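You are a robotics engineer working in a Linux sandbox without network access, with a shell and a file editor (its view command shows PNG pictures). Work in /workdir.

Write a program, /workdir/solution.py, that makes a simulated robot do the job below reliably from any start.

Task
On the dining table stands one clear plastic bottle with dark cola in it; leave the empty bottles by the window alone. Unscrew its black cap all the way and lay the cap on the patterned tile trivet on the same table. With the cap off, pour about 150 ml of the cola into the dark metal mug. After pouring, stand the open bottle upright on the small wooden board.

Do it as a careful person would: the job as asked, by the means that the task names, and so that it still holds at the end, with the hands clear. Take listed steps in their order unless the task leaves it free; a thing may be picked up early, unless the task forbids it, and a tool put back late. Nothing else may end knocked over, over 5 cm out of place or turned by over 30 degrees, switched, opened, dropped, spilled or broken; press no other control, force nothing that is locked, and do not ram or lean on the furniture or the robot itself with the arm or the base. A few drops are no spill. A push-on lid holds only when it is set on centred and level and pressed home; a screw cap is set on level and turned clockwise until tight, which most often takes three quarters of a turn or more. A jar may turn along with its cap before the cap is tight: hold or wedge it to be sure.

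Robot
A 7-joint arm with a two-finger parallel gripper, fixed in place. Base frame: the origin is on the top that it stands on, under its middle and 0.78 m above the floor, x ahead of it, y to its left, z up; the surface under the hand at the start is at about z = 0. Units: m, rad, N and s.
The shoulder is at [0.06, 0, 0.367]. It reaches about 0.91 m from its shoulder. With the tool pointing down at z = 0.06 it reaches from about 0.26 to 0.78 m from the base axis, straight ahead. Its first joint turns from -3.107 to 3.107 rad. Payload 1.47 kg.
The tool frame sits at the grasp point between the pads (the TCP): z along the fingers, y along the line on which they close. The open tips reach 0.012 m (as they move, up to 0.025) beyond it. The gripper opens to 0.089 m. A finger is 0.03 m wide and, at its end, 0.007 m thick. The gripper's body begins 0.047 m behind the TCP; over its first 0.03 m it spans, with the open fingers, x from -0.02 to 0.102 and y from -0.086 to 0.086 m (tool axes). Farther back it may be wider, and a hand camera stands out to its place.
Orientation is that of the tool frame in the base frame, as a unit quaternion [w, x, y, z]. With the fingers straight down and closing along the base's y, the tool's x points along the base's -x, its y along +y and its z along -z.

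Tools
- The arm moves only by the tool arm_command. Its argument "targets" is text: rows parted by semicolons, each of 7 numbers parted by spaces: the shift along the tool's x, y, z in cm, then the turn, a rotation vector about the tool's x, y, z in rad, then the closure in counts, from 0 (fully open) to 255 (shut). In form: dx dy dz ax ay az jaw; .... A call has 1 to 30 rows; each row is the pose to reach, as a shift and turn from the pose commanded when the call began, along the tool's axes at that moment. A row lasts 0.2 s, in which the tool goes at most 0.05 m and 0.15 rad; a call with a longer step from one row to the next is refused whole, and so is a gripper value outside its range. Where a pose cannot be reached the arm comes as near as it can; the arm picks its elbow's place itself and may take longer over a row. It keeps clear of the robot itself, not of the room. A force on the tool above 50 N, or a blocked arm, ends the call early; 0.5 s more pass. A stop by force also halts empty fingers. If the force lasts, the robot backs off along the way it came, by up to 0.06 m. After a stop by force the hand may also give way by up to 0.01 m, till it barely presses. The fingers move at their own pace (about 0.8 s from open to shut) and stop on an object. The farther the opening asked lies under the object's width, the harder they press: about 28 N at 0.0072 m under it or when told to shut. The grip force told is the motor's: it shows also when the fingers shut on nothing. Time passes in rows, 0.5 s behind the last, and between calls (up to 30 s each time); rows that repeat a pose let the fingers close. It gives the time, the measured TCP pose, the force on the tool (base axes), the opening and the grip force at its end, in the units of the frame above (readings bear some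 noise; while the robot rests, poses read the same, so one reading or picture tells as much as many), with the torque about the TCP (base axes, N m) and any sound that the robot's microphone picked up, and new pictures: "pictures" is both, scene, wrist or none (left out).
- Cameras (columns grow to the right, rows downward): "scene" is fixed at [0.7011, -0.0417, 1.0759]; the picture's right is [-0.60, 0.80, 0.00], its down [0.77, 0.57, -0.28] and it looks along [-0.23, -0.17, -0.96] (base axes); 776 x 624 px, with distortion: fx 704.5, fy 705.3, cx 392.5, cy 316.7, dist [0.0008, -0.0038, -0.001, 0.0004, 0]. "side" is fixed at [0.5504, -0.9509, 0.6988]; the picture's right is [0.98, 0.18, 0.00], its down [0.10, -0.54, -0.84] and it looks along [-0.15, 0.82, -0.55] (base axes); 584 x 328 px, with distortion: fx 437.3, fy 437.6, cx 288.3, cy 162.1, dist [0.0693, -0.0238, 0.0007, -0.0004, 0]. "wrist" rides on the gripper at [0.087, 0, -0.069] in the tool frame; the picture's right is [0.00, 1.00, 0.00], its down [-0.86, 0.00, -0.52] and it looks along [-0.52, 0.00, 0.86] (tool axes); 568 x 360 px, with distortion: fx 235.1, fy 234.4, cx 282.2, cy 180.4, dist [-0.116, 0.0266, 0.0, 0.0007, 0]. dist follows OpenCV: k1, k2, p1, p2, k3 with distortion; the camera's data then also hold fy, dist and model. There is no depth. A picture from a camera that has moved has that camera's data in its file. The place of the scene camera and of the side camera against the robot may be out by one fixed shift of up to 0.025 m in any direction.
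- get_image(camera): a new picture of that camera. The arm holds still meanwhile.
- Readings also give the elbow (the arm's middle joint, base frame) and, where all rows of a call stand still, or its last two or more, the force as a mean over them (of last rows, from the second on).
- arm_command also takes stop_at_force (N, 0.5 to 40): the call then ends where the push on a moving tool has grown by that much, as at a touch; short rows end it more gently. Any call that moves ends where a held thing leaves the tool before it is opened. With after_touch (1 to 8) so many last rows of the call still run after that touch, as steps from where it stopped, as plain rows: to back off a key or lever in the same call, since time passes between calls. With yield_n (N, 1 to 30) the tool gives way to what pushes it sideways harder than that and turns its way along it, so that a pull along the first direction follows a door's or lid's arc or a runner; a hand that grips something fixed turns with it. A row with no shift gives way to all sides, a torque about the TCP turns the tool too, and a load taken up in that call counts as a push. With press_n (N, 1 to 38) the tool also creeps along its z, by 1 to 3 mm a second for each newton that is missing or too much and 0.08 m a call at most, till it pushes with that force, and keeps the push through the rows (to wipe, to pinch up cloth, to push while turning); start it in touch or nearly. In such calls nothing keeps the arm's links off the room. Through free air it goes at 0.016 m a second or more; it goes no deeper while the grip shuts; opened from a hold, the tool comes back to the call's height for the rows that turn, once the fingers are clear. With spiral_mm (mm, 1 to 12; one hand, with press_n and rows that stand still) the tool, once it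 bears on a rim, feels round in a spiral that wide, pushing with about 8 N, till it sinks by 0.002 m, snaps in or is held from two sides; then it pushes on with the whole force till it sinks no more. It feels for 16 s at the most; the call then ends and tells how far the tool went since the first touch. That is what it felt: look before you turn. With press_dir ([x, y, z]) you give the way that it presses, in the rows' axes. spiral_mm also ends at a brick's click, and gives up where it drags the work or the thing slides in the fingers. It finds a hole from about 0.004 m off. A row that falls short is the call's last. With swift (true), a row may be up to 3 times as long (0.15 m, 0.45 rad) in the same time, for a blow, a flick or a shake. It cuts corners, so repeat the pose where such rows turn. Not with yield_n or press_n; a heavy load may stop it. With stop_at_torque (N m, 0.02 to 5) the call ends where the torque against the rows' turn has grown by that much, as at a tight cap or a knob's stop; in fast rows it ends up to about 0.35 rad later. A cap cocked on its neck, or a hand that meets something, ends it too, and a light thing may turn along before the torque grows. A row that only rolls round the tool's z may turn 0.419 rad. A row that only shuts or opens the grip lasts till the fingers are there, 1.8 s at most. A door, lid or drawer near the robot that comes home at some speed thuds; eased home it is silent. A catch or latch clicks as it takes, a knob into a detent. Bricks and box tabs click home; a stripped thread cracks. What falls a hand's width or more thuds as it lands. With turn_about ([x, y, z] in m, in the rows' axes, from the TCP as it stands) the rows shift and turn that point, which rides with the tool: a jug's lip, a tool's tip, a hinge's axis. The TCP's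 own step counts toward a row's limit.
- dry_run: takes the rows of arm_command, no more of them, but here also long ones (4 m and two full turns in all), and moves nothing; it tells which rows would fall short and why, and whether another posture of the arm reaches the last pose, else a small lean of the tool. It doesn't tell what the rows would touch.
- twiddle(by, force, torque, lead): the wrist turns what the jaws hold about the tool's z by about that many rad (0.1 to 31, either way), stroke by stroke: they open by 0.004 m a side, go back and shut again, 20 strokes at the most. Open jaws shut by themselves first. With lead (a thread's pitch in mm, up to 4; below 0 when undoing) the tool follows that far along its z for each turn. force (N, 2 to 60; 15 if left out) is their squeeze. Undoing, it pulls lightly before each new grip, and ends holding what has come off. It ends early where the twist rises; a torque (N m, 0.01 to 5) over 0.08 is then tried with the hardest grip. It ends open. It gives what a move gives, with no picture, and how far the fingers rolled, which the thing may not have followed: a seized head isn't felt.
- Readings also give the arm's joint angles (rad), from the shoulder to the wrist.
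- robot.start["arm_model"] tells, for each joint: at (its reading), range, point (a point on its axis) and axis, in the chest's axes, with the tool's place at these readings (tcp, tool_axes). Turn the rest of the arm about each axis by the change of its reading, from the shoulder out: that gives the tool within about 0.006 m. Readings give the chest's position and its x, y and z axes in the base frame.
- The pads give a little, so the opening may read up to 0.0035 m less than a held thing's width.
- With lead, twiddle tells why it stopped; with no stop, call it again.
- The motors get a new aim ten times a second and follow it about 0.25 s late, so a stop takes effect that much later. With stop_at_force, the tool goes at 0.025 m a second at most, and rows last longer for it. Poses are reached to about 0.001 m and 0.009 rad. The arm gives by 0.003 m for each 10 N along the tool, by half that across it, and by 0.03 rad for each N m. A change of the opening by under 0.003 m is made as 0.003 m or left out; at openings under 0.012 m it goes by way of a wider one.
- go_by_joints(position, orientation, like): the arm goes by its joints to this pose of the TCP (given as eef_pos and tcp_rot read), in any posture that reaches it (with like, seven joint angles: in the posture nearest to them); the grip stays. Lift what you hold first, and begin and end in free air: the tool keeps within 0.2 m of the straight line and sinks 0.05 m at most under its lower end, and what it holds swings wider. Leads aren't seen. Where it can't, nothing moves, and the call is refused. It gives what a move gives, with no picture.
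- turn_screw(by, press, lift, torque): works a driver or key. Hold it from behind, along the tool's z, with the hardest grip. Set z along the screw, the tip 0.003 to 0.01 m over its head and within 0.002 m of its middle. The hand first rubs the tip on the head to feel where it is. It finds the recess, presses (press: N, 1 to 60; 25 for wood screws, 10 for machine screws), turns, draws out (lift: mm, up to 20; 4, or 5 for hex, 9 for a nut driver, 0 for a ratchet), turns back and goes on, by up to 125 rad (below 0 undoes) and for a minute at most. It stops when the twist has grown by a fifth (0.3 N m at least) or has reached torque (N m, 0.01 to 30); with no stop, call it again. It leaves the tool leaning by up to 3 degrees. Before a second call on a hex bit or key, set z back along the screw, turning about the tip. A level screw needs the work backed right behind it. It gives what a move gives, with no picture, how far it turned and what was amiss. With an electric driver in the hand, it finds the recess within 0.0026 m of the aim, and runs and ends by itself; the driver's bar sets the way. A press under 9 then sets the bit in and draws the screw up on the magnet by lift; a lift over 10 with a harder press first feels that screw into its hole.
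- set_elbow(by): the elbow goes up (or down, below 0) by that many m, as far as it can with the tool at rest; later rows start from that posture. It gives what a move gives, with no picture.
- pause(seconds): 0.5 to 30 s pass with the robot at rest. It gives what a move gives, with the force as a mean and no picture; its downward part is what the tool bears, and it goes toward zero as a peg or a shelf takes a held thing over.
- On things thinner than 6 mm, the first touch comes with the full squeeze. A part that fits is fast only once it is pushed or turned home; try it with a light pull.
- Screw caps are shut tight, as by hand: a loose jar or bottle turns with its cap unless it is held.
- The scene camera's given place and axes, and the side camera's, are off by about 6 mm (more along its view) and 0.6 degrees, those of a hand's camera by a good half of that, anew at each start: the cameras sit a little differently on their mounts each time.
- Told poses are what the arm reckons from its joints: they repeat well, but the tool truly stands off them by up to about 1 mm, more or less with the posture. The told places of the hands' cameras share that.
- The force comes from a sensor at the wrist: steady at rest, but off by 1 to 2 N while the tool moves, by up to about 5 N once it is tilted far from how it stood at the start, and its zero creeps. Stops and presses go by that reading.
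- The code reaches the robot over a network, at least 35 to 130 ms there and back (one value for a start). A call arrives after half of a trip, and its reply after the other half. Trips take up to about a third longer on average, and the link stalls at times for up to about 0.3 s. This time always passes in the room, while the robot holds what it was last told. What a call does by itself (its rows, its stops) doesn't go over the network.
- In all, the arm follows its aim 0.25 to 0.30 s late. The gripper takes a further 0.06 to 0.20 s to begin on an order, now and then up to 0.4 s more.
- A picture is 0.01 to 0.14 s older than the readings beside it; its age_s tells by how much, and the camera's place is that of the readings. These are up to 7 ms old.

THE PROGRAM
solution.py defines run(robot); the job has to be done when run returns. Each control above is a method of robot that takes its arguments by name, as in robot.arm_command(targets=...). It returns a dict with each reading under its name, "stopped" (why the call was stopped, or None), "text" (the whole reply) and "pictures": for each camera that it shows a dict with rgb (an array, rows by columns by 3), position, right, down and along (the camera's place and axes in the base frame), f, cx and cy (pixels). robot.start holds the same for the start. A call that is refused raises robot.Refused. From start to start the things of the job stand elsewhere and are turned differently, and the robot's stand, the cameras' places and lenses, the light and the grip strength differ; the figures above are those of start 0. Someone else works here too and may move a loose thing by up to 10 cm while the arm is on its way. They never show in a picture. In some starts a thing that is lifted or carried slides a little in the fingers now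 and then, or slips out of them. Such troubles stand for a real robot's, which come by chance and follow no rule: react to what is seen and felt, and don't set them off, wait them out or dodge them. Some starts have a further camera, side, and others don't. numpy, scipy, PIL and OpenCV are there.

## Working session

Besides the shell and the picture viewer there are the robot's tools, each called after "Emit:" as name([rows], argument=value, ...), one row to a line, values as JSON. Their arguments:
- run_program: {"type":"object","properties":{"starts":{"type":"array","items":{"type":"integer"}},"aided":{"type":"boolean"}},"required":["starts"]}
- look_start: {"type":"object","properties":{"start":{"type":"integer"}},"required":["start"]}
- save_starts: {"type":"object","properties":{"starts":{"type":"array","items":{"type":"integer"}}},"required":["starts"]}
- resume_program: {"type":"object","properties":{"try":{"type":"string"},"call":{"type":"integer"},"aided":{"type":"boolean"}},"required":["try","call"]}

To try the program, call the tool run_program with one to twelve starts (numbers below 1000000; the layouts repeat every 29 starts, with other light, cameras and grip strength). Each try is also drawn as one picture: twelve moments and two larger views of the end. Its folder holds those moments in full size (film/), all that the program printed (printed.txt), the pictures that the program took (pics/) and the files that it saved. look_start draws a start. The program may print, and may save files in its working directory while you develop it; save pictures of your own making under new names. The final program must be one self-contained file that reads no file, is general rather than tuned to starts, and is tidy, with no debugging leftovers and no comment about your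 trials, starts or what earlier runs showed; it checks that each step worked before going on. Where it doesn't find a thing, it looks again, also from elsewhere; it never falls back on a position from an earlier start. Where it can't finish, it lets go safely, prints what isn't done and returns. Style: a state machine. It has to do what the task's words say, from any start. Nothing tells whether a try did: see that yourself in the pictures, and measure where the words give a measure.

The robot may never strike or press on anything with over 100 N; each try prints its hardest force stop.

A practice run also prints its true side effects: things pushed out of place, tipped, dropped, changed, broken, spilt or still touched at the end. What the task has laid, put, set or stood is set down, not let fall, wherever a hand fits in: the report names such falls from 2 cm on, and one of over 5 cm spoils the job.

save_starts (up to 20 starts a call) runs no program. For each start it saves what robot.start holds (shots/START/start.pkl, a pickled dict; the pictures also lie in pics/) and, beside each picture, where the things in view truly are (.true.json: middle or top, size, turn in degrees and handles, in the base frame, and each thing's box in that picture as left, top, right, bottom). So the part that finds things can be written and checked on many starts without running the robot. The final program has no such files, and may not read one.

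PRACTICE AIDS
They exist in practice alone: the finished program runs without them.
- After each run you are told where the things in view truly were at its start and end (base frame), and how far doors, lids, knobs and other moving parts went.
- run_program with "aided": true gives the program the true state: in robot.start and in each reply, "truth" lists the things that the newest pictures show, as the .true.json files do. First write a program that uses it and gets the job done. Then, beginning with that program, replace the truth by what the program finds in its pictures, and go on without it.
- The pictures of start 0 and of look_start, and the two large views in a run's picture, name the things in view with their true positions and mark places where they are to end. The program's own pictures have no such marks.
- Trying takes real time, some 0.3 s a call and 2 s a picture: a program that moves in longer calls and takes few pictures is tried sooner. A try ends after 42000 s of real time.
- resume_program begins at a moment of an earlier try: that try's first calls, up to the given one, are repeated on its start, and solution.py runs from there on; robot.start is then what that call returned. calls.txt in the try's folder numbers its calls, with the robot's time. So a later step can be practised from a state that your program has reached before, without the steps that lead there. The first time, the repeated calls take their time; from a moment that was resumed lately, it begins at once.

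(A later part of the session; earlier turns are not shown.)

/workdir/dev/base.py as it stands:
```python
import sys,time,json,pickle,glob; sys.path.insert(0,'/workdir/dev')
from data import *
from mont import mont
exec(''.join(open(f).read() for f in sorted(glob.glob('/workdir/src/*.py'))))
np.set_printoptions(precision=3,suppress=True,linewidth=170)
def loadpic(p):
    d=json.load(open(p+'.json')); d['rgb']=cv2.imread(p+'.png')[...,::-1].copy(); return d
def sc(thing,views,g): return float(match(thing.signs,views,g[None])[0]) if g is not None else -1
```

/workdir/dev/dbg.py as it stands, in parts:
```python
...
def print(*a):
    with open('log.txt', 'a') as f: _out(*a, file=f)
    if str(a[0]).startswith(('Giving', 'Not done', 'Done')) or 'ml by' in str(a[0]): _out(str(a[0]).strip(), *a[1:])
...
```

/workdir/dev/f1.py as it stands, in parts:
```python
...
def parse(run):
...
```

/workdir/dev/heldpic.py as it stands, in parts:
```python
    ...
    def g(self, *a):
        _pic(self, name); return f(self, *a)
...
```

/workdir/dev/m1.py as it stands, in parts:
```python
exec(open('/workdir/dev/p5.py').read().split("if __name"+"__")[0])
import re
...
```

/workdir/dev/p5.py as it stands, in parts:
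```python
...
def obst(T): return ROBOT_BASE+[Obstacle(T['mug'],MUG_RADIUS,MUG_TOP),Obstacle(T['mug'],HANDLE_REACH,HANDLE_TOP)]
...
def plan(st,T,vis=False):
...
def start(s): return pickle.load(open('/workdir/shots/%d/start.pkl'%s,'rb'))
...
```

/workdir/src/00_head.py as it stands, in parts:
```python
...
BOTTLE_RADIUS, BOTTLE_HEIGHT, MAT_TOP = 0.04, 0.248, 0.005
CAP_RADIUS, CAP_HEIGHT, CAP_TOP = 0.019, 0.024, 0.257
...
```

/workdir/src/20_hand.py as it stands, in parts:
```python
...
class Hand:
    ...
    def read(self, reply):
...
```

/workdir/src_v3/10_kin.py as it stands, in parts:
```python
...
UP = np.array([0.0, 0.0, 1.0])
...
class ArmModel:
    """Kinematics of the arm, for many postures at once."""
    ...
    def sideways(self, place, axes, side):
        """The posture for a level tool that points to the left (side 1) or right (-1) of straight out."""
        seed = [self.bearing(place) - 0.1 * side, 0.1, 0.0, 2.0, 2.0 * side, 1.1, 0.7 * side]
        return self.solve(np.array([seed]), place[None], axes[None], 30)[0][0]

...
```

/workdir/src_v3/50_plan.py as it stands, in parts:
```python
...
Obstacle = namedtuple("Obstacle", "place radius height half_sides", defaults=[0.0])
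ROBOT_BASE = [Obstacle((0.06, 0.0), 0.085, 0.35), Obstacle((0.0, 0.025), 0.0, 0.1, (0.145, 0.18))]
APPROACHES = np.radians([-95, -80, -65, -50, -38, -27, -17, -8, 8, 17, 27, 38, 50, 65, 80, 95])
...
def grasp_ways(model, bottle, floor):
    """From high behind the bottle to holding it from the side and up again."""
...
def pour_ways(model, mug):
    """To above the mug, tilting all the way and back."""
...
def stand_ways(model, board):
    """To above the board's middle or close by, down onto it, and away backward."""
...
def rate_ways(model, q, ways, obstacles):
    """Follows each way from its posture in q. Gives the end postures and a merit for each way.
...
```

```bash
cd /workdir && cat > dev/u2.py <<'EOF'
exec(open('/workdir/dev/f1.py').read().split("if __name"+"__")[0])
rows=[]
for run in sorted(sum((glob.glob(p) for p in sys.argv[1:]),[])):
    R=parse(run); I=[i for i,r in enumerate(R) if r['who'].startswith('roll<loosen_cap')]
    if not I: continue
    i=I[0]; a,b,c=R[i-1],R[i],R[i+1]; g=[r for r in R if r['who'].startswith('move<grip<grip_cap')][0]
    u=a['p']*[1,1,0]-[.06,0,0]; u/=np.linalg.norm(u); t=np.cross(UP,u); P=np.array([u,t])
    rows.append((abs(b['M'][2]+.19)+abs(c['M'][2]+.07),'%-13s M %.2f %.2f dz %5.1f %5.1f  p %s q %s gripF %s pre F %s M %s d0 %s | d1 %s F %s | d2 %s'%(run[5:],b['M'][2],c['M'][2],1e3*(b['p'][2]-a['p'][2]),1e3*(c['p'][2]-a['p'][2]),a['p'][:2].round(2),a['q'][[2,3]],(P@g['F']).round(1),(P@a['F']).round(1),np.r_[P@a['M'],a['M'][2]].round(2),(1e3*P@(a['p']-g['p'])).round(1),(1e3*P@(b['p']-a['p'])).round(1),(P@b['F']).round(1),(1e3*P@(c['p']-a['p'])).round(1))))
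for s,l in sorted(rows): print(l)
EOF
python3 dev/u2.py 'runs/013_*' 'runs/01[5-9]_*' 'runs/02*'
```

```text
016_start105  M -0.19 -0.07 dz   0.2   0.4  p [0.73 0.09] q [-0.47  1.04] gripF [ 0.1 -0.3] pre F [0.5 0.9] M [ 0.03 -0.19 -0.12] d0 [0.  0.1] | d1 [-0.1  0.1] F [0.7 1. ] | d2 [-0.3  0.2]
019_start13   M -0.19 -0.07 dz   0.2   0.4  p [0.66 0.16] q [-0.48  1.45] gripF [0.3 0.5] pre F [1.3 0. ] M [0.02 0.08 0.19] d0 [0.6 0.3] | d1 [0. 0.] F [-0.1  0.5] | d2 [-0.  -0.1]
021_start122  M -0.19 -0.07 dz   0.2   0.4  p [0.69 0.13] q [-0.48  1.29] gripF [ 0.2 -0.5] pre F [-0.2 -0.7] M [0.24 0.04 0.1 ] d0 [ 0.1 -0.6] | d1 [ 0.2 -0.4] F [-0.3 -0.8] | d2 [ 0.5 -0.5]
013_start37   M -0.19 -0.08 dz   0.2   0.4  p [0.69 0.13] q [-0.51  1.28] gripF [-0.8 -0. ] pre F [-0.8  0.6] M [ 0.05 -0.03 -0.01] d0 [0.1 0.1] | d1 [ 0.1 -0.2] F [-0.6  1.2] | d2 [ 0.2 -0.4]
018_start16   M -0.19 -0.08 dz   0.1   0.3  p [0.66 0.16] q [-0.49  1.46] gripF [ 0.3 -0. ] pre F [-0.7 -0.2] M [-0.06 -0.07  0.  ] d0 [ 0.2 -0.3] | d1 [ 0.2 -0.1] F [ 0.3 -0. ] | d2 [ 0.4 -0.2]
013_start36   M -0.20 -0.07 dz   0.2   0.4  p [0.66 0.16] q [-0.48  1.44] gripF [-0.1 -0.1] pre F [-0.9  0.5] M [-0.14  0.03  0.18] d0 [ 0.3 -0.1] | d1 [0. 0.] F [0.4 0.4] | d2 [-0.1  0. ]
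013_start38   M -0.20 -0.07 dz   0.2   0.4  p [0.73 0.09] q [-0.5   1.05] gripF [ 0.3 -0.1] pre F [0.3 0.3] M [0.15 0.15 0.1 ] d0 [0.2 0.1] | d1 [0. 0.] F [ 1.2 -0.3] | d2 [ 0.1 -0. ]
013_start53   M -0.19 -0.06 dz   0.2   0.4  p [0.69 0.13] q [-0.52  1.28] gripF [ 0.4 -0.4] pre F [-1.  -0.7] M [ 0.17 -0.07 -0.03] d0 [ 0.1 -0.3] | d1 [0.  0.2] F [-1.7  0.6] | d2 [-0.1  0.3]
016_start102  M -0.18 -0.07 dz   0.3   0.5  p [0.69 0.13] q [-0.48  1.28] gripF [ 0.5 -0.5] pre F [-1.  -1.1] M [ 0.09 -0.03 -0.02] d0 [ 0.6 -0.6] | d1 [0.  0.1] F [ 0.5 -0.9] | d2 [-0.1  0.2]
016_start103  M -0.18 -0.07 dz   0.2   0.4  p [0.66 0.16] q [-0.46  1.45] gripF [ 0.1 -0. ] pre F [-0.5  1.2] M [ 0.09 -0.16 -0.05] d0 [0.2 0. ] | d1 [-0.   0.2] F [0.7 1.4] | d2 [-0.2  0.3]
017_start106  M -0.20 -0.07 dz   0.2   0.5  p [0.73 0.09] q [-0.49  1.05] gripF [-0.5  0.6] pre F [0.4 0.5] M [ 0.07 -0.05  0.  ] d0 [ 0.3 -0.1] | d1 [-0.2  0.1] F [0.5 0.7] | d2 [-0.4  0.5]
017_start113  M -0.18 -0.07 dz   0.2   0.5  p [0.66 0.16] q [-0.5   1.45] gripF [-0.5  0.1] pre F [-0.5  1. ] M [ 0.01 -0.09  0.  ] d0 [ 0.2 -0.3] | d1 [0. 0.] F [-0.4  0.9] | d2 [ 0.1 -0.1]
017_start115  M -0.20 -0.07 dz   0.2   0.4  p [0.69 0.13] q [-0.49  1.27] gripF [0.2 0. ] pre F [ 0.7 -0. ] M [ 0.06 -0.16 -0.02] d0 [ 0.6 -0.1] | d1 [ 0.1 -0. ] F [ 0.8 -0.1] | d2 [ 0.2 -0. ]
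013_start32   M -0.17 -0.07 dz   0.1   0.4  p [0.66 0.16] q [-0.49  1.45] gripF [-0.  -0.1] pre F [0.8 0.8] M [-0.06 -0.04  0.15] d0 [0.2 0. ] | d1 [-0.3  0.2] F [0.4 1.8] | d2 [-0.3  0.3]
016_start104  M -0.21 -0.07 dz   0.1   0.3  p [0.69 0.13] q [-0.5   1.28] gripF [-0.3  0.2] pre F [-1.1  0.8] M [ 0.05 -0.04 -0.02] d0 [0.2 0.3] | d1 [ 0.3 -0.3] F [-0.   0.2] | d2 [ 0.5 -0.5]
017_start112  M -0.21 -0.07 dz   0.2   0.4  p [0.69 0.13] q [-0.49  1.29] gripF [ 0.3 -0.2] pre F [-0.6 -0.9] M [ 0.1  -0.02  0.07] d0 [0.  0.2] | d1 [ 0.3 -0.3] F [ 0.5 -1.1] | d2 [ 0.3 -0.4]
021_start119  M -0.21 -0.07 dz   0.4   0.6  p [0.66 0.16] q [-0.46  1.45] gripF [ 0.2 -0.1] pre F [-0.9  0.9] M [-0.2   0.01  0.  ] d0 [0.3 0.1] | d1 [ 0.  -0.2] F [-1.5  0.3] | d2 [ 0.3 -0.4]
013_start40   M -0.20 -0.08 dz   0.2   0.4  p [0.69 0.06] q [-0.49  1.36] gripF [-0.3  0.7] pre F [-0.1  1.3] M [ 0.16 -0.09 -0.01] d0 [-0.5  0.8] | d1 [ 0.3 -0.2] F [-0.7  0.7] | d2 [ 0.5 -0.3]
017_start116  M -0.20 -0.08 dz   0.2   0.2  p [ 0.58 -0.45] q [-0.48  0.92] gripF [ 0.3 -0.1] pre F [-0.2 -1.4] M [-0.19 -0.23  0.01] d0 [ 0.3 -0.1] | d1 [ 0.3 -0.4] F [ 1.  -1.5] | d2 [ 0.9 -0.7]
019_start25   M -0.18 -0.08 dz   0.2   0.4  p [0.69 0.13] q [-0.52  1.27] gripF [ 0.1 -0.3] pre F [ 1.4 -0.6] M [-0.1  -0.17  0.02] d0 [0.4 0.2] | d1 [-0.2  0.2] F [ 1.6 -0.3] | d2 [-0.1  0.3]
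021_start118  M -0.20 -0.08 dz   0.2   0.4  p [0.69 0.13] q [-0.49  1.28] gripF [0.1 0.2] pre F [ 0.9 -0.4] M [-0.22 -0.13 -0.01] d0 [ 0.5 -0. ] | d1 [0.  0.1] F [ 0.8 -1.3] | d2 [0.  0.1]
021_start125  M -0.20 -0.08 dz   0.2   0.4  p [0.73 0.09] q [-0.47  1.04] gripF [ 0.1 -0.2] pre F [-0.6  0.5] M [ 0.02 -0.07 -0.04] d0 [ 0.5 -0.1] | d1 [ 0.1 -0.3] F [0.9 0.6] | d2 [ 0.2 -0.5]
018_start13   M -0.20 -0.06 dz   0.2   0.1  p [0.66 0.16] q [-0.48  1.46] gripF [ 0.1 -0.1] pre F [-1.1  0.1] M [0.11 0.04 0.08] d0 [ 0.3 -0.2] | d1 [ 0.2 -0.4] F [ 0.7 -0.3] | d2 [ 0.3 -0.4]
020_start20   M -0.18 -0.06 dz   0.2   0.4  p [0.69 0.13] q [-0.51  1.28] gripF [-0.1  0.1] pre F [0.3 0.1] M [-0.03 -0.16  0.  ] d0 [0.2 0.1] | d1 [ 0.2 -0.4] F [0.4 0.4] | d2 [ 0.7 -0.5]
021_start120  M -0.20 -0.06 dz   0.2   0.4  p [0.69 0.13] q [-0.51  1.28] gripF [ 0.4 -0.3] pre F [-0.8 -1.1] M [-0.03 -0.05  0.04] d0 [ 0.7 -0.5] | d1 [ 0.1 -0. ] F [-0.7 -0.9] | d2 [ 0.1 -0.1]
021_start124  M -0.20 -0.06 dz   0.2   0.4  p [0.69 0.13] q [-0.48  1.28] gripF [-0.3  0.5] pre F [0.8 0.7] M [ 0.06 -0.11  0.22] d0 [ 0.2 -0.1] | d1 [0.  0.1] F [0.  0.6] | d2 [-0.1  0.2]
021_start126  M -0.18 -0.06 dz   0.3   0.5  p [0.69 0.13] q [-0.48  1.27] gripF [ 0.5 -0.8] pre F [-0.7  0.2] M [-0.05  0.03  0.  ] d0 [ 0.6 -0. ] | d1 [-0.2  0.1] F [0.1 0.3] | d2 [-0.3  0.3]
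013_start29   M -0.21 -0.08 dz   0.2   0.4  p [ 0.58 -0.45] q [-0.43  0.93] gripF [ 0.1 -0.2] pre F [-0.5  0.5] M [ 0.21 -0.08 -0.03] d0 [0.4 0. ] | d1 [ 0.1 -0.1] F [-1.   0.2] | d2 [ 0.2 -0.1]
020_start17   M -0.21 -0.08 dz   0.2   0.5  p [0.69 0.13] q [-0.49  1.28] gripF [-0.2  0.2] pre F [1.2 0.2] M [-0.12  0.17 -0.03] d0 [0.1 0.3] | d1 [-0.1  0.1] F [-0.  -0.1] | d2 [-0.3  0.3]
017_start107  M -0.17 -0.06 dz   0.5   0.8  p [0.69 0.13] q [-0.49  1.29] gripF [0.5 0.4] pre F [-0.1  0.1] M [-0.   -0.11  0.02] d0 [0.4 0. ] | d1 [ 0.2 -0.5] F [ 0.4 -0.1] | d2 [ 0.6 -0.7]
021_start121  M -0.20 -0.09 dz   0.1   0.3  p [0.73 0.09] q [-0.5   1.05] gripF [-0.6 -0. ] pre F [-0.8  0.5] M [ 0.09 -0.23 -0.11] d0 [ 0.  -0.4] | d1 [ 0.1 -0. ] F [-1.2  0.9] | d2 [0.1 0.1]
013_start34   M -0.21 -0.09 dz   0.2   0.4  p [0.73 0.09] q [-0.46  1.05] gripF [0.1 0.2] pre F [ 0.3 -0.5] M [ 0.04 -0.14 -0.03] d0 [0.4 0.1] | d1 [ 0.1 -0.1] F [-0.2  0.1] | d2 [ 0.3 -0.1]
021_start123  M -0.21 -0.09 dz   0.1   0.5  p [0.66 0.16] q [-0.47  1.44] gripF [ 0.4 -0.7] pre F [ 1.5 -2.4] M [-0.29  0.08  0.14] d0 [ 0.4 -0.7] | d1 [-0.7  0.5] F [-1.7 -1.3] | d2 [-1.1  1.1]
017_start111  M -0.21 -0.05 dz   0.2   0.4  p [0.69 0.13] q [-0.49  1.28] gripF [ 0.1 -0. ] pre F [0.5 1.2] M [ 0.02 -0.07 -0.03] d0 [-0.   0.3] | d1 [ 0.1 -0.1] F [1. 1.] | d2 [ 0.2 -0.2]
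018_start14   M -0.21 -0.05 dz   0.2   0.5  p [0.66 0.16] q [-0.48  1.45] gripF [ 0.3 -0.6] pre F [ 0.9 -0.6] M [ 0.02 -0.03  0.15] d0 [ 0.3 -0.4] | d1 [0.  0.1] F [0.5 0.2] | d2 [-0.2  0.1]
013_start42   M -0.22 -0.09 dz   0.2   0.3  p [0.66 0.16] q [-0.46  1.47] gripF [ 0.1 -0.3] pre F [-0.4 -0.6] M [ 0.1  -0.08 -0.01] d0 [ 0.2 -0.1] | d1 [ 0.3 -0.4] F [-1.3 -0.9] | d2 [ 0.8 -0.5]
015_start100  M -0.24 -0.07 dz   0.3   0.5  p [0.66 0.16] q [-0.49  1.45] gripF [-0.2  0.1] pre F [1.2 0.9] M [ 0.03 -0.03 -0.01] d0 [0.1 0.1] | d1 [-0.6 -1. ] F [-1.1  0.7] | d2 [-0.5 -1.1]
019_start21   M -0.24 -0.07 dz   0.2   0.4  p [0.66 0.16] q [-0.46  1.45] gripF [-0.   0.2] pre F [0.7 1.2] M [0.03 0.03 0.23] d0 [0.  0.9] | d1 [-0.6 -1.7] F [-1.9  0.6] | d2 [-0.6 -1.7]
021_start128  M -0.22 -0.09 dz   0.2   0.4  p [0.66 0.16] q [-0.47  1.44] gripF [-0.  -0.9] pre F [-1.2 -0.6] M [-0.1   0.02 -0.06] d0 [-0.1  0.1] | d1 [-0.1  0.1] F [ 1.9 -0.7] | d2 [-0.2  0.1]
017_start108  M -0.22 -0.04 dz   0.1   0.3  p [0.66 0.16] q [-0.5   1.45] gripF [-0.7  0.5] pre F [1.  0.5] M [-0.1  -0.    0.03] d0 [0.  0.4] | d1 [-0.  -0.1] F [1.1 1.1] | d2 [0. 0.]
017_start109  M -0.22 -0.13 dz   0.1   0.2  p [0.69 0.13] q [-0.51  1.28] gripF [ 0.4 -0.3] pre F [-0.5  0.5] M [ 0.03  0.11 -0.03] d0 [ 0.3 -0.2] | d1 [ 0.2 -0.7] F [ 1.7 -0.9] | d2 [ 0.2 -0.4]
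020_start27   M -0.20 0.01 dz   0.2   0.7  p [0.69 0.06] q [-0.51  1.35] gripF [-0.1 -0.1] pre F [0.6 0.4] M [ 0.18 -0.06  0.02] d0 [0.6 0.1] | d1 [-0.2  0.2] F [1.  0.8] | d2 [-0.7  0.5]
021_start129  M -0.27 -0.09 dz   0.3   0.6  p [0.66 0.16] q [-0.48  1.46] gripF [0. 0.] pre F [0.7 1. ] M [ 0.08 -0.08  0.  ] d0 [ 0.2 -0.3] | d1 [-0.3 -0.6] F [-2.8  1.1] | d2 [-0.4 -0.5]
017_start110  M -0.24 -0.13 dz  -1.9  -1.8  p [0.69 0.13] q [-0.48  1.26] gripF [0.3 0.3] pre F [0.  1.5] M [-0.04 -0.07 -0.03] d0 [ 0.1 -0.1] | d1 [-1.9 -1.4] F [-3.3 -0.4] | d2 [-1.7 -2.2]
019_start15   M -0.15 -0.18 dz  -0.5  -0.3  p [0.69 0.13] q [-0.49  1.28] gripF [-0.3  0.1] pre F [-0.5  0.3] M [ 0.3  -0.03  0.01] d0 [ 0.3 -0.2] | d1 [0.2 0.4] F [2.4 1.6] | d2 [0.  0.6]
018_start21   M -0.31 -0.14 dz  -0.1   0.3  p [0.66 0.16] q [-0.48  1.45] gripF [0.2 0.1] pre F [-0.1  1.1] M [ 0.04 -0.09 -0.04] d0 [0.2 0.1] | d1 [-0.8 -1.8] F [-1.4 -0.3] | d2 [ 0.4 -2.3]
017_start117  M -0.25 -0.24 dz  -3.1  -3.4  p [0.69 0.13] q [-0.5   1.29] gripF [0.  0.5] pre F [-1.1 -0.8] M [-0.01 -0.04  0.06] d0 [0.1 0.4] | d1 [0.3 0.8] F [1.7 0.7] | d2 [-1.   0.5]
013_start41   M -0.38 -0.12 dz  -0.1   0.2  p [0.66 0.16] q [-0.48  1.46] gripF [0.3 0.1] pre F [1.4 0.1] M [0.2  0.01 0.15] d0 [ 0.4 -0.1] | d1 [0.4 0.4] F [1.2 0.6] | d2 [0.6 0.3]
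013_start39   M -0.21 -0.31 dz  -0.8  -0.9  p [0.69 0.13] q [-0.48  1.28] gripF [ 0.4 -0.1] pre F [1.5 0.3] M [0. 0. 0.] d0 [ 0.1 -0. ] | d1 [-0.9  0.2] F [-2.1  0.5] | d2 [-0.7 -0.5]
018_start15   M -0.24 -0.29 dz  -0.3  -0.4  p [0.69 0.13] q [-0.51  1.27] gripF [ 0.1 -0.3] pre F [-0.8  1.2] M [ 0.1  -0.   -0.03] d0 [ 0.1 -0. ] | d1 [-0.6 -1.9] F [ 2.3 -1.3] | d2 [-0.4  0.1]
013_start55   M -0.38 -0.15 dz  -0.4  -0.2  p [0.66 0.16] q [-0.47  1.46] gripF [-0.4  0.4] pre F [-0.8  0.1] M [ 0.14 -0.04  0.06] d0 [0.1 0.2] | d1 [0.7 0.8] F [1.3 1. ] | d2 [0.7 1. ]
021_start127  M -0.20 -0.35 dz  -0.6  -0.6  p [0.69 0.06] q [-0.5   1.34] gripF [-0.6  0.7] pre F [0.1 1.5] M [-0.03 -0.16  0.13] d0 [-0.1 -0.1] | d1 [-0.4 -3.2] F [-0.4 -1. ] | d2 [-0.3 -1.9]
015_start101  M -0.39 -0.29 dz  -0.4  -0.8  p [0.66 0.16] q [-0.46  1.44] gripF [-0.   0.1] pre F [ 1.4 -0. ] M [-0.09 -0.1   0.05] d0 [0.5 0.1] | d1 [-1.1 -0.4] F [-0.2  0. ] | d2 [0.1 0.2]
```

```bash
cd /workdir; sed -n 1,26p runs/021_start127/calls.txt | cut -c1-150; for r in 015_start101 017_start117 013_start39 018_start15 013_start55 013_start41; do echo $r; grep -n ' 255' runs/$r/calls.txt | head -1 | cut -c1-120; done
```

```text
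1 3.1 s go_by_joints
2 3.2 s get_image
3 3.4 s get_image
4 4.9 s go_by_joints
5 5.0 s get_image
6 5.2 s get_image
7 7.6 s go_by_joints
8 7.7 s get_image
9 7.8 s get_image
10 29.2 s go_by_joints
11 29.3 s get_image
12 30.9 s arm_command
13 32.3 s arm_command
14 32.4 s get_image
15 33.3 s arm_command
16 35.0 s pause
17 37.6 s arm_command
18 39.8 s arm_command
19 41.1 s arm_command
20 42.4 s arm_command
21 43.6 s arm_command
22 44.9 s arm_command
23 46.1 s arm_command
24 47.4 s arm_command
25 48.8 s arm_command
26 50.1 s arm_command
015_start101
017_start117
013_start39
018_start15
013_start55
013_start41
```

```bash
cd /workdir && grep -n ' s  \|swing<grip_bottle\|move<pour\|tilt<pour\|stand_bottle' runs/021_start119/log.txt | sed -n 7,34p | cut -c1-250
```

```text
77: 101.4 s  survey
98: 107.5 s  grip_bottle
99:   . 113.9 swing<grip_bottle [0.549  0.0187 0.4203] F [-0.05 -0.88 -0.11] M [0.04, -0.03, 0.05] w 0.0889 0.0 q [-0.2  -0.15 -0.19  2.38  1.53  1.23  0.94]  
109: 128.5 s  lift_bottle
116: 137.2 s  carry_bottle
121: 137.2 s  pour
122:   . 142.2 move<pour [0.4237 0.3081 0.3408] F [ 0.3   0.1  -7.46] M [0.04, -0.01, 0.0] w 0.0792 28.0 q [ 0.12 -0.13  0.19  2.58  1.82  1.13  0.69]  
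147: 161.7 s  carry_bottle
152: 161.7 s  stand_bottle
153: 161.7 s  put_back
160: 181.7 s  back_off
164: 187.9 s  survey
185: 194.9 s  grip_bottle
186:   . 200.9 swing<grip_bottle [0.5478 0.0182 0.4203] F [ 0.2   0.2  -0.06] M [0.06, -0.04, 0.04] w 0.0889 0.2 q [-0.2  -0.15 -0.21  2.38  1.52  1.23  0.94]  
196: 214.6 s  lift_bottle
203: 222.3 s  carry_bottle
208: 222.3 s  stand_bottle
209: 222.3 s  put_back
214: 235.0 s  back_off
218: 240.7 s  survey
239: 247.6 s  grip_bottle
240:   . 252.9 swing<grip_bottle [0.5485 0.0189 0.4199] F [-0.02  0.36 -0.04] M [0.03, -0.04, 0.01] w 0.0889 0.1 q [-0.18 -0.15 -0.22  2.38  1.53  1.23  0.94]  
250: 266.6 s  lift_bottle
257: 274.5 s  carry_bottle
262: 274.5 s  stand_bottle
263: 274.5 s  put_back
268: 287.2 s  back_off
272: 292.7 s  survey
```

```bash
cd /workdir && sed -n 78,97p runs/021_start119/log.txt | grep ' 3 reach'; sed -n 143,153p runs/021_start119/log.txt | cut -c1-220; cat dev/p5.py; cat dev/data.py | head -30
```

```text
      find bottle 3 reach 0.14 [0.6523 0.1592 0.    ] 0.54 d=0.005 
      find mug 3 reach 0.14 [0.4067 0.3156 0.    ] 0.78 d=0.002 
      find board 3 reach 0.14 [0.3621 0.4836 0.7767] 0.82 d=0.002 
      find trivet 3 reach 0.14 [0.2908 0.1066 0.1484] 0.91 d=0.001 
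      find cap 3 reach 0.14 [0.316  0.1083 0.    ] 0.89 d=0.005 
   . 156.5 tilt<_tl<dose<pour [0.5243 0.2915 0.1849] F [ 0.3  -0.2  -5.46] M [0.04, 0.26, 0.0] w 0.0792 27.8 q [ 0.1   0.6   0.09  2.29  2.09  1.36 -1.2 ]  
      tilt 80.36 -> 80.02 from 87.01 held 582 gone 150.0
   . 161.7 tilt<_tl<pour [0.4229 0.3087 0.3398] F [ 0.3   0.4  -5.86] M [0.04, -0.01, -0.03] w 0.0792 28.2 q [ 0.11 -0.13  0.2   2.59  1.84  1.13  0.68]  
      tilt 0.00 -> 0.33 from 80.02 held 582 gone 150.0
 161.7 s  carry_bottle
      HELD have_moved tilt 0 t 161.7
      LEVEL None level 0.0895 score 0.47 second 0.32 spot [0.4236 0.3126 0.    ] floor 0.2048 origin [0.4105 0.2231 0.2685]
      STANDS mug sight 0.00 borne 0.00 [-0.006 -0.006  0.   ] 
      STANDS board sight 0.79 borne 0.88 [0.    0.002 0.   ] 
 161.7 s  stand_bottle
 161.7 s  put_back
exec(open('/workdir/dev/base.py').read())
def truth(s):
    T={}
    for f in glob.glob('/workdir/shots/%d/pics/*.true.json'%s):
        j=json.load(open(f)); j=j['things'] if isinstance(j,dict) else j
        for t in j: T[t['name']]=t
    T=truth_of([dict(truth=T)]); T['board']=np.r_[T['board'],T['yaw']]
    for k in ('bottle','mug','trivet'): T[k]=np.r_[T[k],0]
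    return T
def obst(T): return ROBOT_BASE+[Obstacle(T['mug'],MUG_RADIUS,MUG_TOP),Obstacle(T['mug'],HANDLE_REACH,HANDLE_TOP)]
def visible(st,M,q,pose,thing,spot):
    for p,R in pose: q=M.solve(q,p[None],R[None],20)[0]
    v=View(st['pictures']['scene']); c,r=M.spheres(q,np.vstack([HELD_BODY,HELD_NECK])); v.hide(c[0],r)
    return np.hstack([f for _,f in thing.signs(v,spot[None])]).mean()
def plan(st,T,vis=False):
    M=ArmModel(st); obs=obst(T); A=np.degrees(APPROACHES).round(); out={}
    q=M.downward(at_height(T['bottle'],OVER_BOTTLE),np.pi+1.0)[None]; W=reach_down_ways(M,T['trivet'],0.04,0.03)
    i=best_way(M,q.repeat(len(W),0),W,[],obs); out['lay']=None if i is None else (int(i//8),int(i%8),round(float(rate_ways(M,q,[W[i]],obs)[1][0]),2))
    G=grasp_ways(M,T['bottle'],MAT_TOP); P=pour_ways(M,T['mug']); S=stand_ways(M,T['board']); Q=np.array([M.sideways(*w.poses[0],np.sign(w.choice)) for w in G])
    i=best_way(M,Q,G,[P,S],obs+[Obstacle(T['trivet'],0.03,0.04)]); out['grasp']=out['pour']=out['stand']=None
    if i is None: return out
    q,m=rate_ways(M,Q[i:i+1],[G[i]],obs); out['grasp']=(int(A[i]),round(float(m[0]),2))
    if vis: out['v0']=(round(float(visible(st,M,q,[],MUG,T['mug'])),2),round(float(visible(st,M,q,[],BOARD,T['board'])),2))
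    j=best_way(M,q.repeat(len(P),0),P,[S],obs)
    if j is None: return out
    if vis: out['vmug']=[round(float(visible(st,M,q,P[j].poses[:k],MUG,T['mug'])),2) for k in (1,2,3)]
    q,m=rate_ways(M,q,[P[j]],obs); out['pour']=(int(A[j//2]),int(j%2),round(float(m[0]),2))
    k=best_way(M,q.repeat(len(S),0),S,[],obs)
    if k is None: return out
    if vis: out['vboard']=round(float(visible(st,M,q,S[k].poses[:1],BOARD,T['board'])),2)
    q,m=rate_ways(M,q,[S[k]],obs); out['stand']=(int(A[k%16]),int(k//16),round(float(m[0]),2))
    return out
def start(s): return pickle.load(open('/workdir/shots/%d/start.pkl'%s,'rb'))
if __name__=='__main__':
    for s in range(29): print(s,plan(start(s),truth(s),True))
import pickle,glob,cv2,numpy as np
def load(path):
    R=pickle.load(open(path+'/rec.pkl','rb'))
    for r in R:
        for p in r['pics'].values(): p['rgb']=cv2.imdecode(np.frombuffer(p['png'],np.uint8),1)[...,::-1].copy()
    return R
def truth_of(R):
    T={}
    for r in R: T.update(r['truth'])
    b=T['soda bottle']; y=np.radians(b['yaw']); m=T['middle pewter measure']; my=np.radians(m['yaw'])
    bc=np.array(b['centre'][:2]); rot=np.array([[np.cos(y),-np.sin(y)],[np.sin(y),np.cos(y)]])
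    return dict(bottle=bc,mug=np.array(m['centre'][:2])-0.014*np.array([np.cos(my),np.sin(my)]),board=np.array(T['small board']['centre'][:2]),
                trivet=np.array(T['tile trivet']['centre'][:2]) if 'tile trivet' in T else bc+rot@[-0.30,0.22],yaw=y,mugyaw=my)
```

View /workdir/runs/021_start119/film.png

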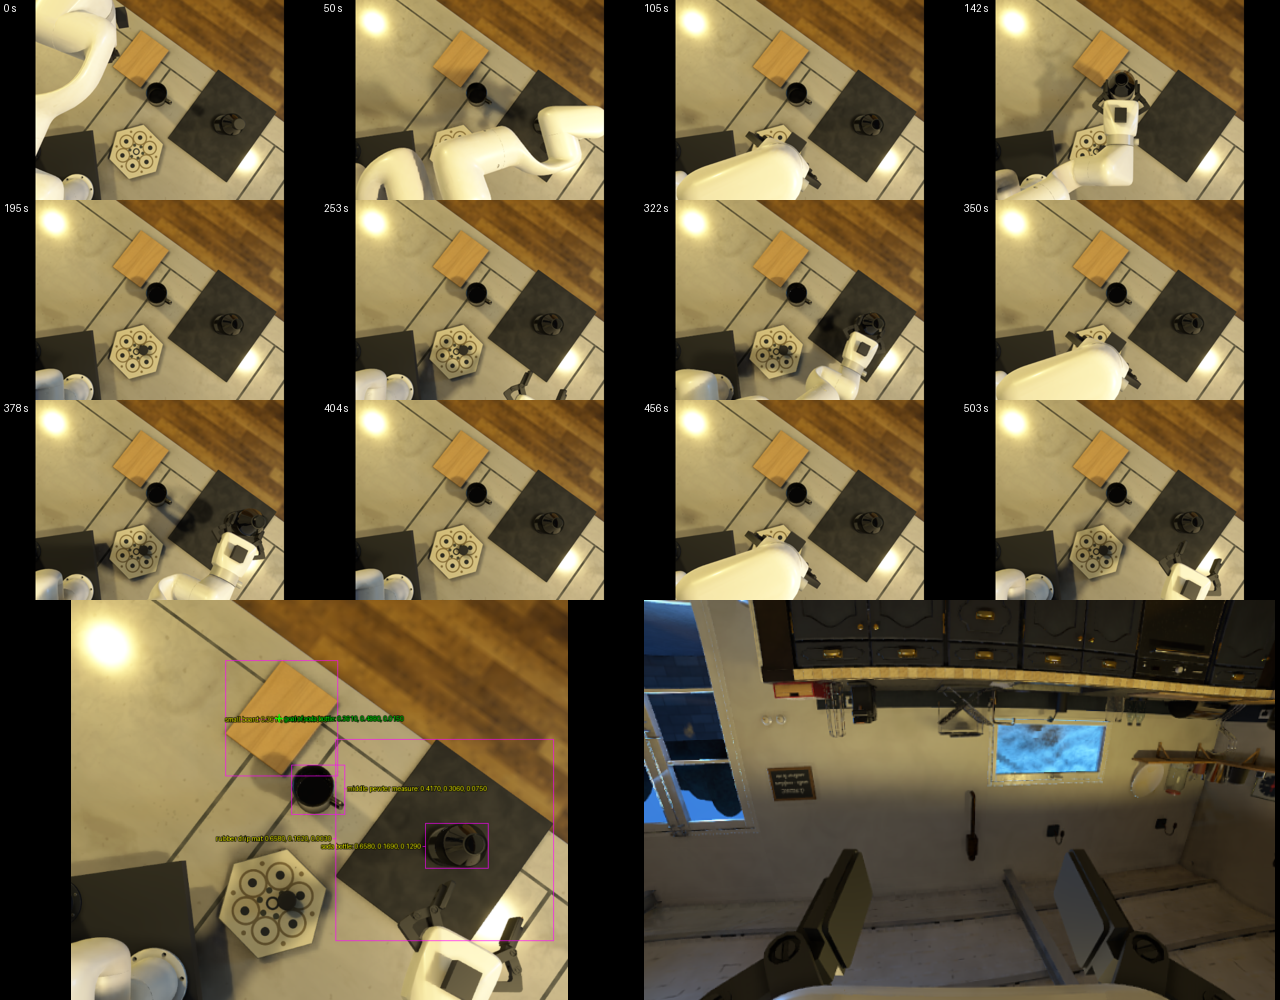

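```bash
cd /workdir && cat > dev/p6.py <<'EOF'
exec(open('/workdir/dev/p5.py').read().split("if __name"+"__")[0])
st=start(3); M=ArmModel(st)
T=dict(bottle=np.array([.6523,.1592,0]),mug=np.array([.4067,.3156,0]),board=np.array([.3621,.4836,.7767]),trivet=np.array([.316,.108,0]))
obs=obst(T); A=np.degrees(APPROACHES).round(); print(A)
G=grasp_ways(M,T['bottle'],MAT_TOP); P=pour_ways(M,T['mug']); S=stand_ways(M,T['board']); Q=np.array([M.sideways(*w.poses[0],np.sign(w.choice)) for w in G])
q,m=rate_ways(M,Q,G,obs+[Obstacle(T['trivet'],CAP_RADIUS,.04)]); print('grasp',m.round(2))
print(plan(st,T))
for i in np.argsort(-m)[:8]:
    if not np.isfinite(m[i]): continue
    q2,m2=rate_ways(M,q[i:i+1].repeat(len(P),0),P,obs); j=m2.argmax()
    q3,m3=rate_ways(M,q2[j:j+1].repeat(len(S),0),S,obs)
    print(A[i],'%.2f'%m[i],'pour',A[j//2],'%.2f'%m2[j],'stand',m3.reshape(5,16).max(0).round(2))
    q3,m3=rate_ways(M,q2[j:j+1].repeat(len(S),0),S,ROBOT_BASE)
    print('       no mug  ',m3.reshape(5,16).max(0).round(2))
EOF
python3 dev/p6.py; python3 dev/p5.py | cut -c1-200
```

```text
[-95. -80. -65. -50. -38. -27. -17.  -8.   8.  17.  27.  38.  50.  65.  80.  95.]
grasp [-inf 2.41 -inf -inf -inf 1.63 2.18 2.47 2.47 2.72 2.95 2.99 2.97 2.91 2.82 -inf]
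{'lay': (0, 1, 2.6), 'grasp': (38, 2.99), 'pour': (38, 1, 1.68), 'stand': None}
38.0 2.99 pour 38.0 1.68 stand [-inf -inf -inf -inf -inf -inf -inf -inf -inf -inf -inf -inf -inf -inf -inf -inf]
       no mug   [-inf -inf -inf -inf -inf -inf -inf -inf 2.53 2.86 2.98 3.   2.98 2.96 2.93 2.66]
50.0 2.97 pour 38.0 1.68 stand [-inf -inf -inf -inf -inf -inf -inf -inf -inf -inf -inf -inf -inf -inf -inf -inf]
       no mug   [-inf -inf -inf -inf -inf -inf -inf -inf 2.53 2.85 2.98 3.   2.98 2.96 2.93 2.66]
27.0 2.95 pour 38.0 1.68 stand [-inf -inf -inf -inf -inf -inf -inf -inf -inf -inf -inf -inf -inf -inf -inf -inf]
       no mug   [-inf -inf -inf -inf -inf -inf -inf -inf 2.53 2.87 2.98 3.   2.98 2.96 2.93 2.65]
65.0 2.91 pour 38.0 1.68 stand [-inf -inf -inf -inf -inf -inf -inf -inf -inf -inf -inf -inf -inf -inf -inf -inf]
       no mug   [-inf -inf -inf -inf -inf -inf -inf -inf 2.53 2.85 2.98 3.   2.98 2.96 2.93 2.66]
80.0 2.82 pour 38.0 1.68 stand [-inf -inf -inf -inf -inf -inf -inf -inf -inf -inf -inf -inf -inf -inf -inf -inf]
       no mug   [-inf -inf -inf -inf -inf -inf -inf -inf 2.53 2.88 2.98 3.   2.98 2.96 2.93 2.65]
17.0 2.72 pour 38.0 1.68 stand [-inf -inf -inf -inf -inf -inf -inf -inf -inf -inf -inf -inf -inf -inf -inf -inf]
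       no mug   [-inf -inf -inf -inf -inf -inf -inf -inf 2.53 2.86 2.98 3.   2.98 2.96 2.93 2.66]
-8.0 2.47 pour -50.0 1.65 stand [2.65 2.93 2.96 2.76 2.71 2.55 2.07 1.18 -inf -inf -inf -inf -inf -inf -inf -inf]
       no mug   [2.65 2.93 2.96 2.98 3.   2.98 2.84 2.47 -inf -inf -inf -inf -inf -inf -inf -inf]
8.0 2.47 pour 38.0 1.68 stand [-inf -inf -inf -inf -inf -inf -inf -inf -inf -inf -inf -inf -inf -inf -inf -inf]
       no mug   [-inf -inf -inf -inf -inf -inf -inf -inf 2.53 2.8  2.97 3.   2.98 2.96 2.93 2.67]
0 {'lay': (0, 1, 2.8), 'grasp': (38, 2.99), 'pour': (38, 0, 1.68), 'stand': (17, 3, 2.32), 'v0': (1.0, 1.0), 'vmug': [0.34, 0.54, 0.59], 'vboard': 0.5}
1 {'lay': (0, 1, 2.5), 'grasp': (38, 2.99), 'pour': (38, 1, 1.68), 'stand': (8, 3, 2.02), 'v0': (1.0, 1.0), 'vmug': [0.19, 0.69, 0.91], 'vboard': 0.14}
2 {'lay': (0, 1, 2.51), 'grasp': (38, 2.99), 'pour': (38, 1, 1.68), 'stand': (8, 3, 2.02), 'v0': (1.0, 1.0), 'vmug': [0.5, 0.77, 0.84], 'vboard': 0.54}
3 {'lay': (1, 1, 2.34), 'grasp': (38, 2.99), 'pour': (38, 1, 1.68), 'stand': (95, 3, 0.43), 'v0': (1.0, 1.0), 'vmug': [0.0, 0.04, 0.5], 'vboard': 0.29}
4 {'lay': (0, 1, 2.51), 'grasp': (38, 2.99), 'pour': (38, 0, 1.68), 'stand': (27, 0, 2.98), 'v0': (1.0, 1.0), 'vmug': [0.38, 0.82, 0.87], 'vboard': 0.68}
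5 {'lay': (0, 1, 2.74), 'grasp': (38, 2.99), 'pour': (65, 1, 1.6), 'stand': (80, 0, 2.93), 'v0': (1.0, 1.0), 'vmug': [0.0, 0.09, 0.61], 'vboard': 0.43}
6 {'lay': (0, 1, 2.5), 'grasp': (38, 2.99), 'pour': (38, 1, 1.68), 'stand': (27, 0, 2.98), 'v0': (1.0, 1.0), 'vmug': [0.76, 0.97, 1.0], 'vboard': 0.5}
7 {'lay': (1, 1, 2.33), 'grasp': (38, 2.99), 'pour': (38, 1, 1.68), 'stand': (95, 0, 1.44), 'v0': (1.0, 1.0), 'vmug': [0.02, 0.0, 0.38], 'vboard': 0.21}
8 {'lay': (0, 1, 2.51), 'grasp': (-27, 2.95), 'pour': (-38, 0, 1.68), 'stand': (-38, 0, 3.0), 'v0': (0.94, 0.75), 'vmug': [0.82, 1.0, 1.0], 'vboard': 0.99}
9 {'lay': (0, 1, 2.73), 'grasp': (38, 2.99), 'pour': (65, 1, 1.6), 'stand': (65, 0, 2.96), 'v0': (1.0, 1.0), 'vmug': [0.0, 0.02, 0.48], 'vboard': 0.19}
10 {'lay': (0, 1, 2.5), 'grasp': (-38, 2.99), 'pour': (-38, 1, 1.68), 'stand': (-38, 0, 3.0), 'v0': (1.0, 1.0), 'vmug': [0.0, 0.34, 0.77], 'vboard': 0.0}
11 {'lay': (1, 1, 2.4), 'grasp': (38, 2.99), 'pour': (38, 0, 1.68), 'stand': (27, 0, 2.51), 'v0': (1.0, 1.0), 'vmug': [0.0, 0.22, 0.65], 'vboard': 0.41}
12 {'lay': (1, 1, 2.34), 'grasp': (-38, 2.99), 'pour': (-38, 0, 1.68), 'stand': (-38, 0, 3.0), 'v0': (0.88, 0.68), 'vmug': [0.81, 1.0, 1.0], 'vboard': 0.89}
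13 {'lay': (1, 1, 2.34), 'grasp': (38, 2.99), 'pour': (50, 1, 1.65), 'stand': (80, 1, 2.67), 'v0': (1.0, 1.0), 'vmug': [0.08, 0.5, 0.93], 'vboard': 0.75}
14 {'lay': (1, 1, 2.34), 'grasp': (-27, 2.95), 'pour': (-38, 0, 1.68), 'stand': (-38, 0, 3.0), 'v0': (1.0, 1.0), 'vmug': [0.4, 0.74, 0.85], 'vboard': 0.68}
15 {'lay': (0, 1, 2.5), 'grasp': (-38, 2.99), 'pour': (-38, 1, 1.68), 'stand': (-38, 0, 3.0), 'v0': (0.88, 1.0), 'vmug': [0.1, 0.0, 0.3], 'vboard': 0.68}
16 {'lay': (1, 1, 2.34), 'grasp': (38, 2.99), 'pour': (38, 0, 1.68), 'stand': (17, 3, 2.21), 'v0': (1.0, 1.0), 'vmug': [0.37, 0.76, 0.97], 'vboard': 0.82}
17 {'lay': (0, 1, 2.51), 'grasp': (-38, 2.99), 'pour': (-38, 0, 1.68), 'stand': (-38, 0, 3.0), 'v0': (0.99, 0.79), 'vmug': [0.74, 0.95, 1.0], 'vboard': 0.86}
18 {'lay': (0, 1, 2.73), 'grasp': (-38, 2.99), 'pour': (-38, 1, 1.68), 'stand': (-38, 0, 3.0), 'v0': (1.0, 1.0), 'vmug': [0.06, 0.76, 0.88], 'vboard': 0.68}
19 {'lay': (0, 1, 2.73), 'grasp': (38, 2.99), 'pour': (38, 1, 1.68), 'stand': (38, 0, 3.0), 'v0': (1.0, 1.0), 'vmug': [0.0, 0.38, 0.85], 'vboard': 0.37}
20 {'lay': (0, 1, 2.5), 'grasp': (38, 2.99), 'pour': (38, 0, 1.68), 'stand': (8, 3, 2.26), 'v0': (1.0, 1.0), 'vmug': [0.0, 0.44, 0.88], 'vboard': 0.66}
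21 {'lay': (1, 1, 2.34), 'grasp': (38, 2.99), 'pour': (65, 1, 1.6), 'stand': (38, 0, 3.0), 'v0': (1.0, 1.0), 'vmug': [0.2, 0.0, 0.52], 'vboard': 0.61}
22 {'lay': (0, 1, 2.5), 'grasp': (38, 2.99), 'pour': (38, 0, 1.68), 'stand': (17, 0, 2.84), 'v0': (1.0, 1.0), 'vmug': [0.42, 0.81, 0.87], 'vboard': 0.64}
23 {'lay': (0, 1, 2.51), 'grasp': (38, 2.99), 'pour': (38, 0, 1.68), 'stand': (8, 3, 2.13), 'v0': (1.0, 1.0), 'vmug': [0.51, 0.84, 1.0], 'vboard': 1.0}
24 {'lay': (0, 1, 2.5), 'grasp': (38, 2.99), 'pour': (38, 0, 1.68), 'stand': (8, 3, 1.37), 'v0': (1.0, 1.0), 'vmug': [0.0, 0.27, 0.53], 'vboard': 0.54}
25 {'lay': (0, 1, 2.5), 'grasp': (38, 2.99), 'pour': (65, 1, 1.6), 'stand': (65, 0, 2.96), 'v0': (1.0, 1.0), 'vmug': [0.0, 0.04, 0.66], 'vboard': 0.0}
26 {'lay': (1, 1, 2.34), 'grasp': (38, 2.99), 'pour': (38, 0, 1.68), 'stand': (17, 0, 2.89), 'v0': (1.0, 1.0), 'vmug': [0.35, 0.76, 0.84], 'vboard': 0.61}
27 {'lay': (1, 1, 2.4), 'grasp': (-27, 2.95), 'pour': (-38, 0, 1.68), 'stand': (-50, 0, 2.98), 'v0': (1.0, 1.0), 'vmug': [0.11, 0.73, 0.84], 'vboard': 0.71}
28 {'lay': (0, 1, 2.51), 'grasp': (38, 2.99), 'pour': (38, 0, 1.68), 'stand': (17, 0, 2.84), 'v0': (1.0, 1.0), 'vmug': [0.06, 0.67, 0.88], 'vboard': 0.71}
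```

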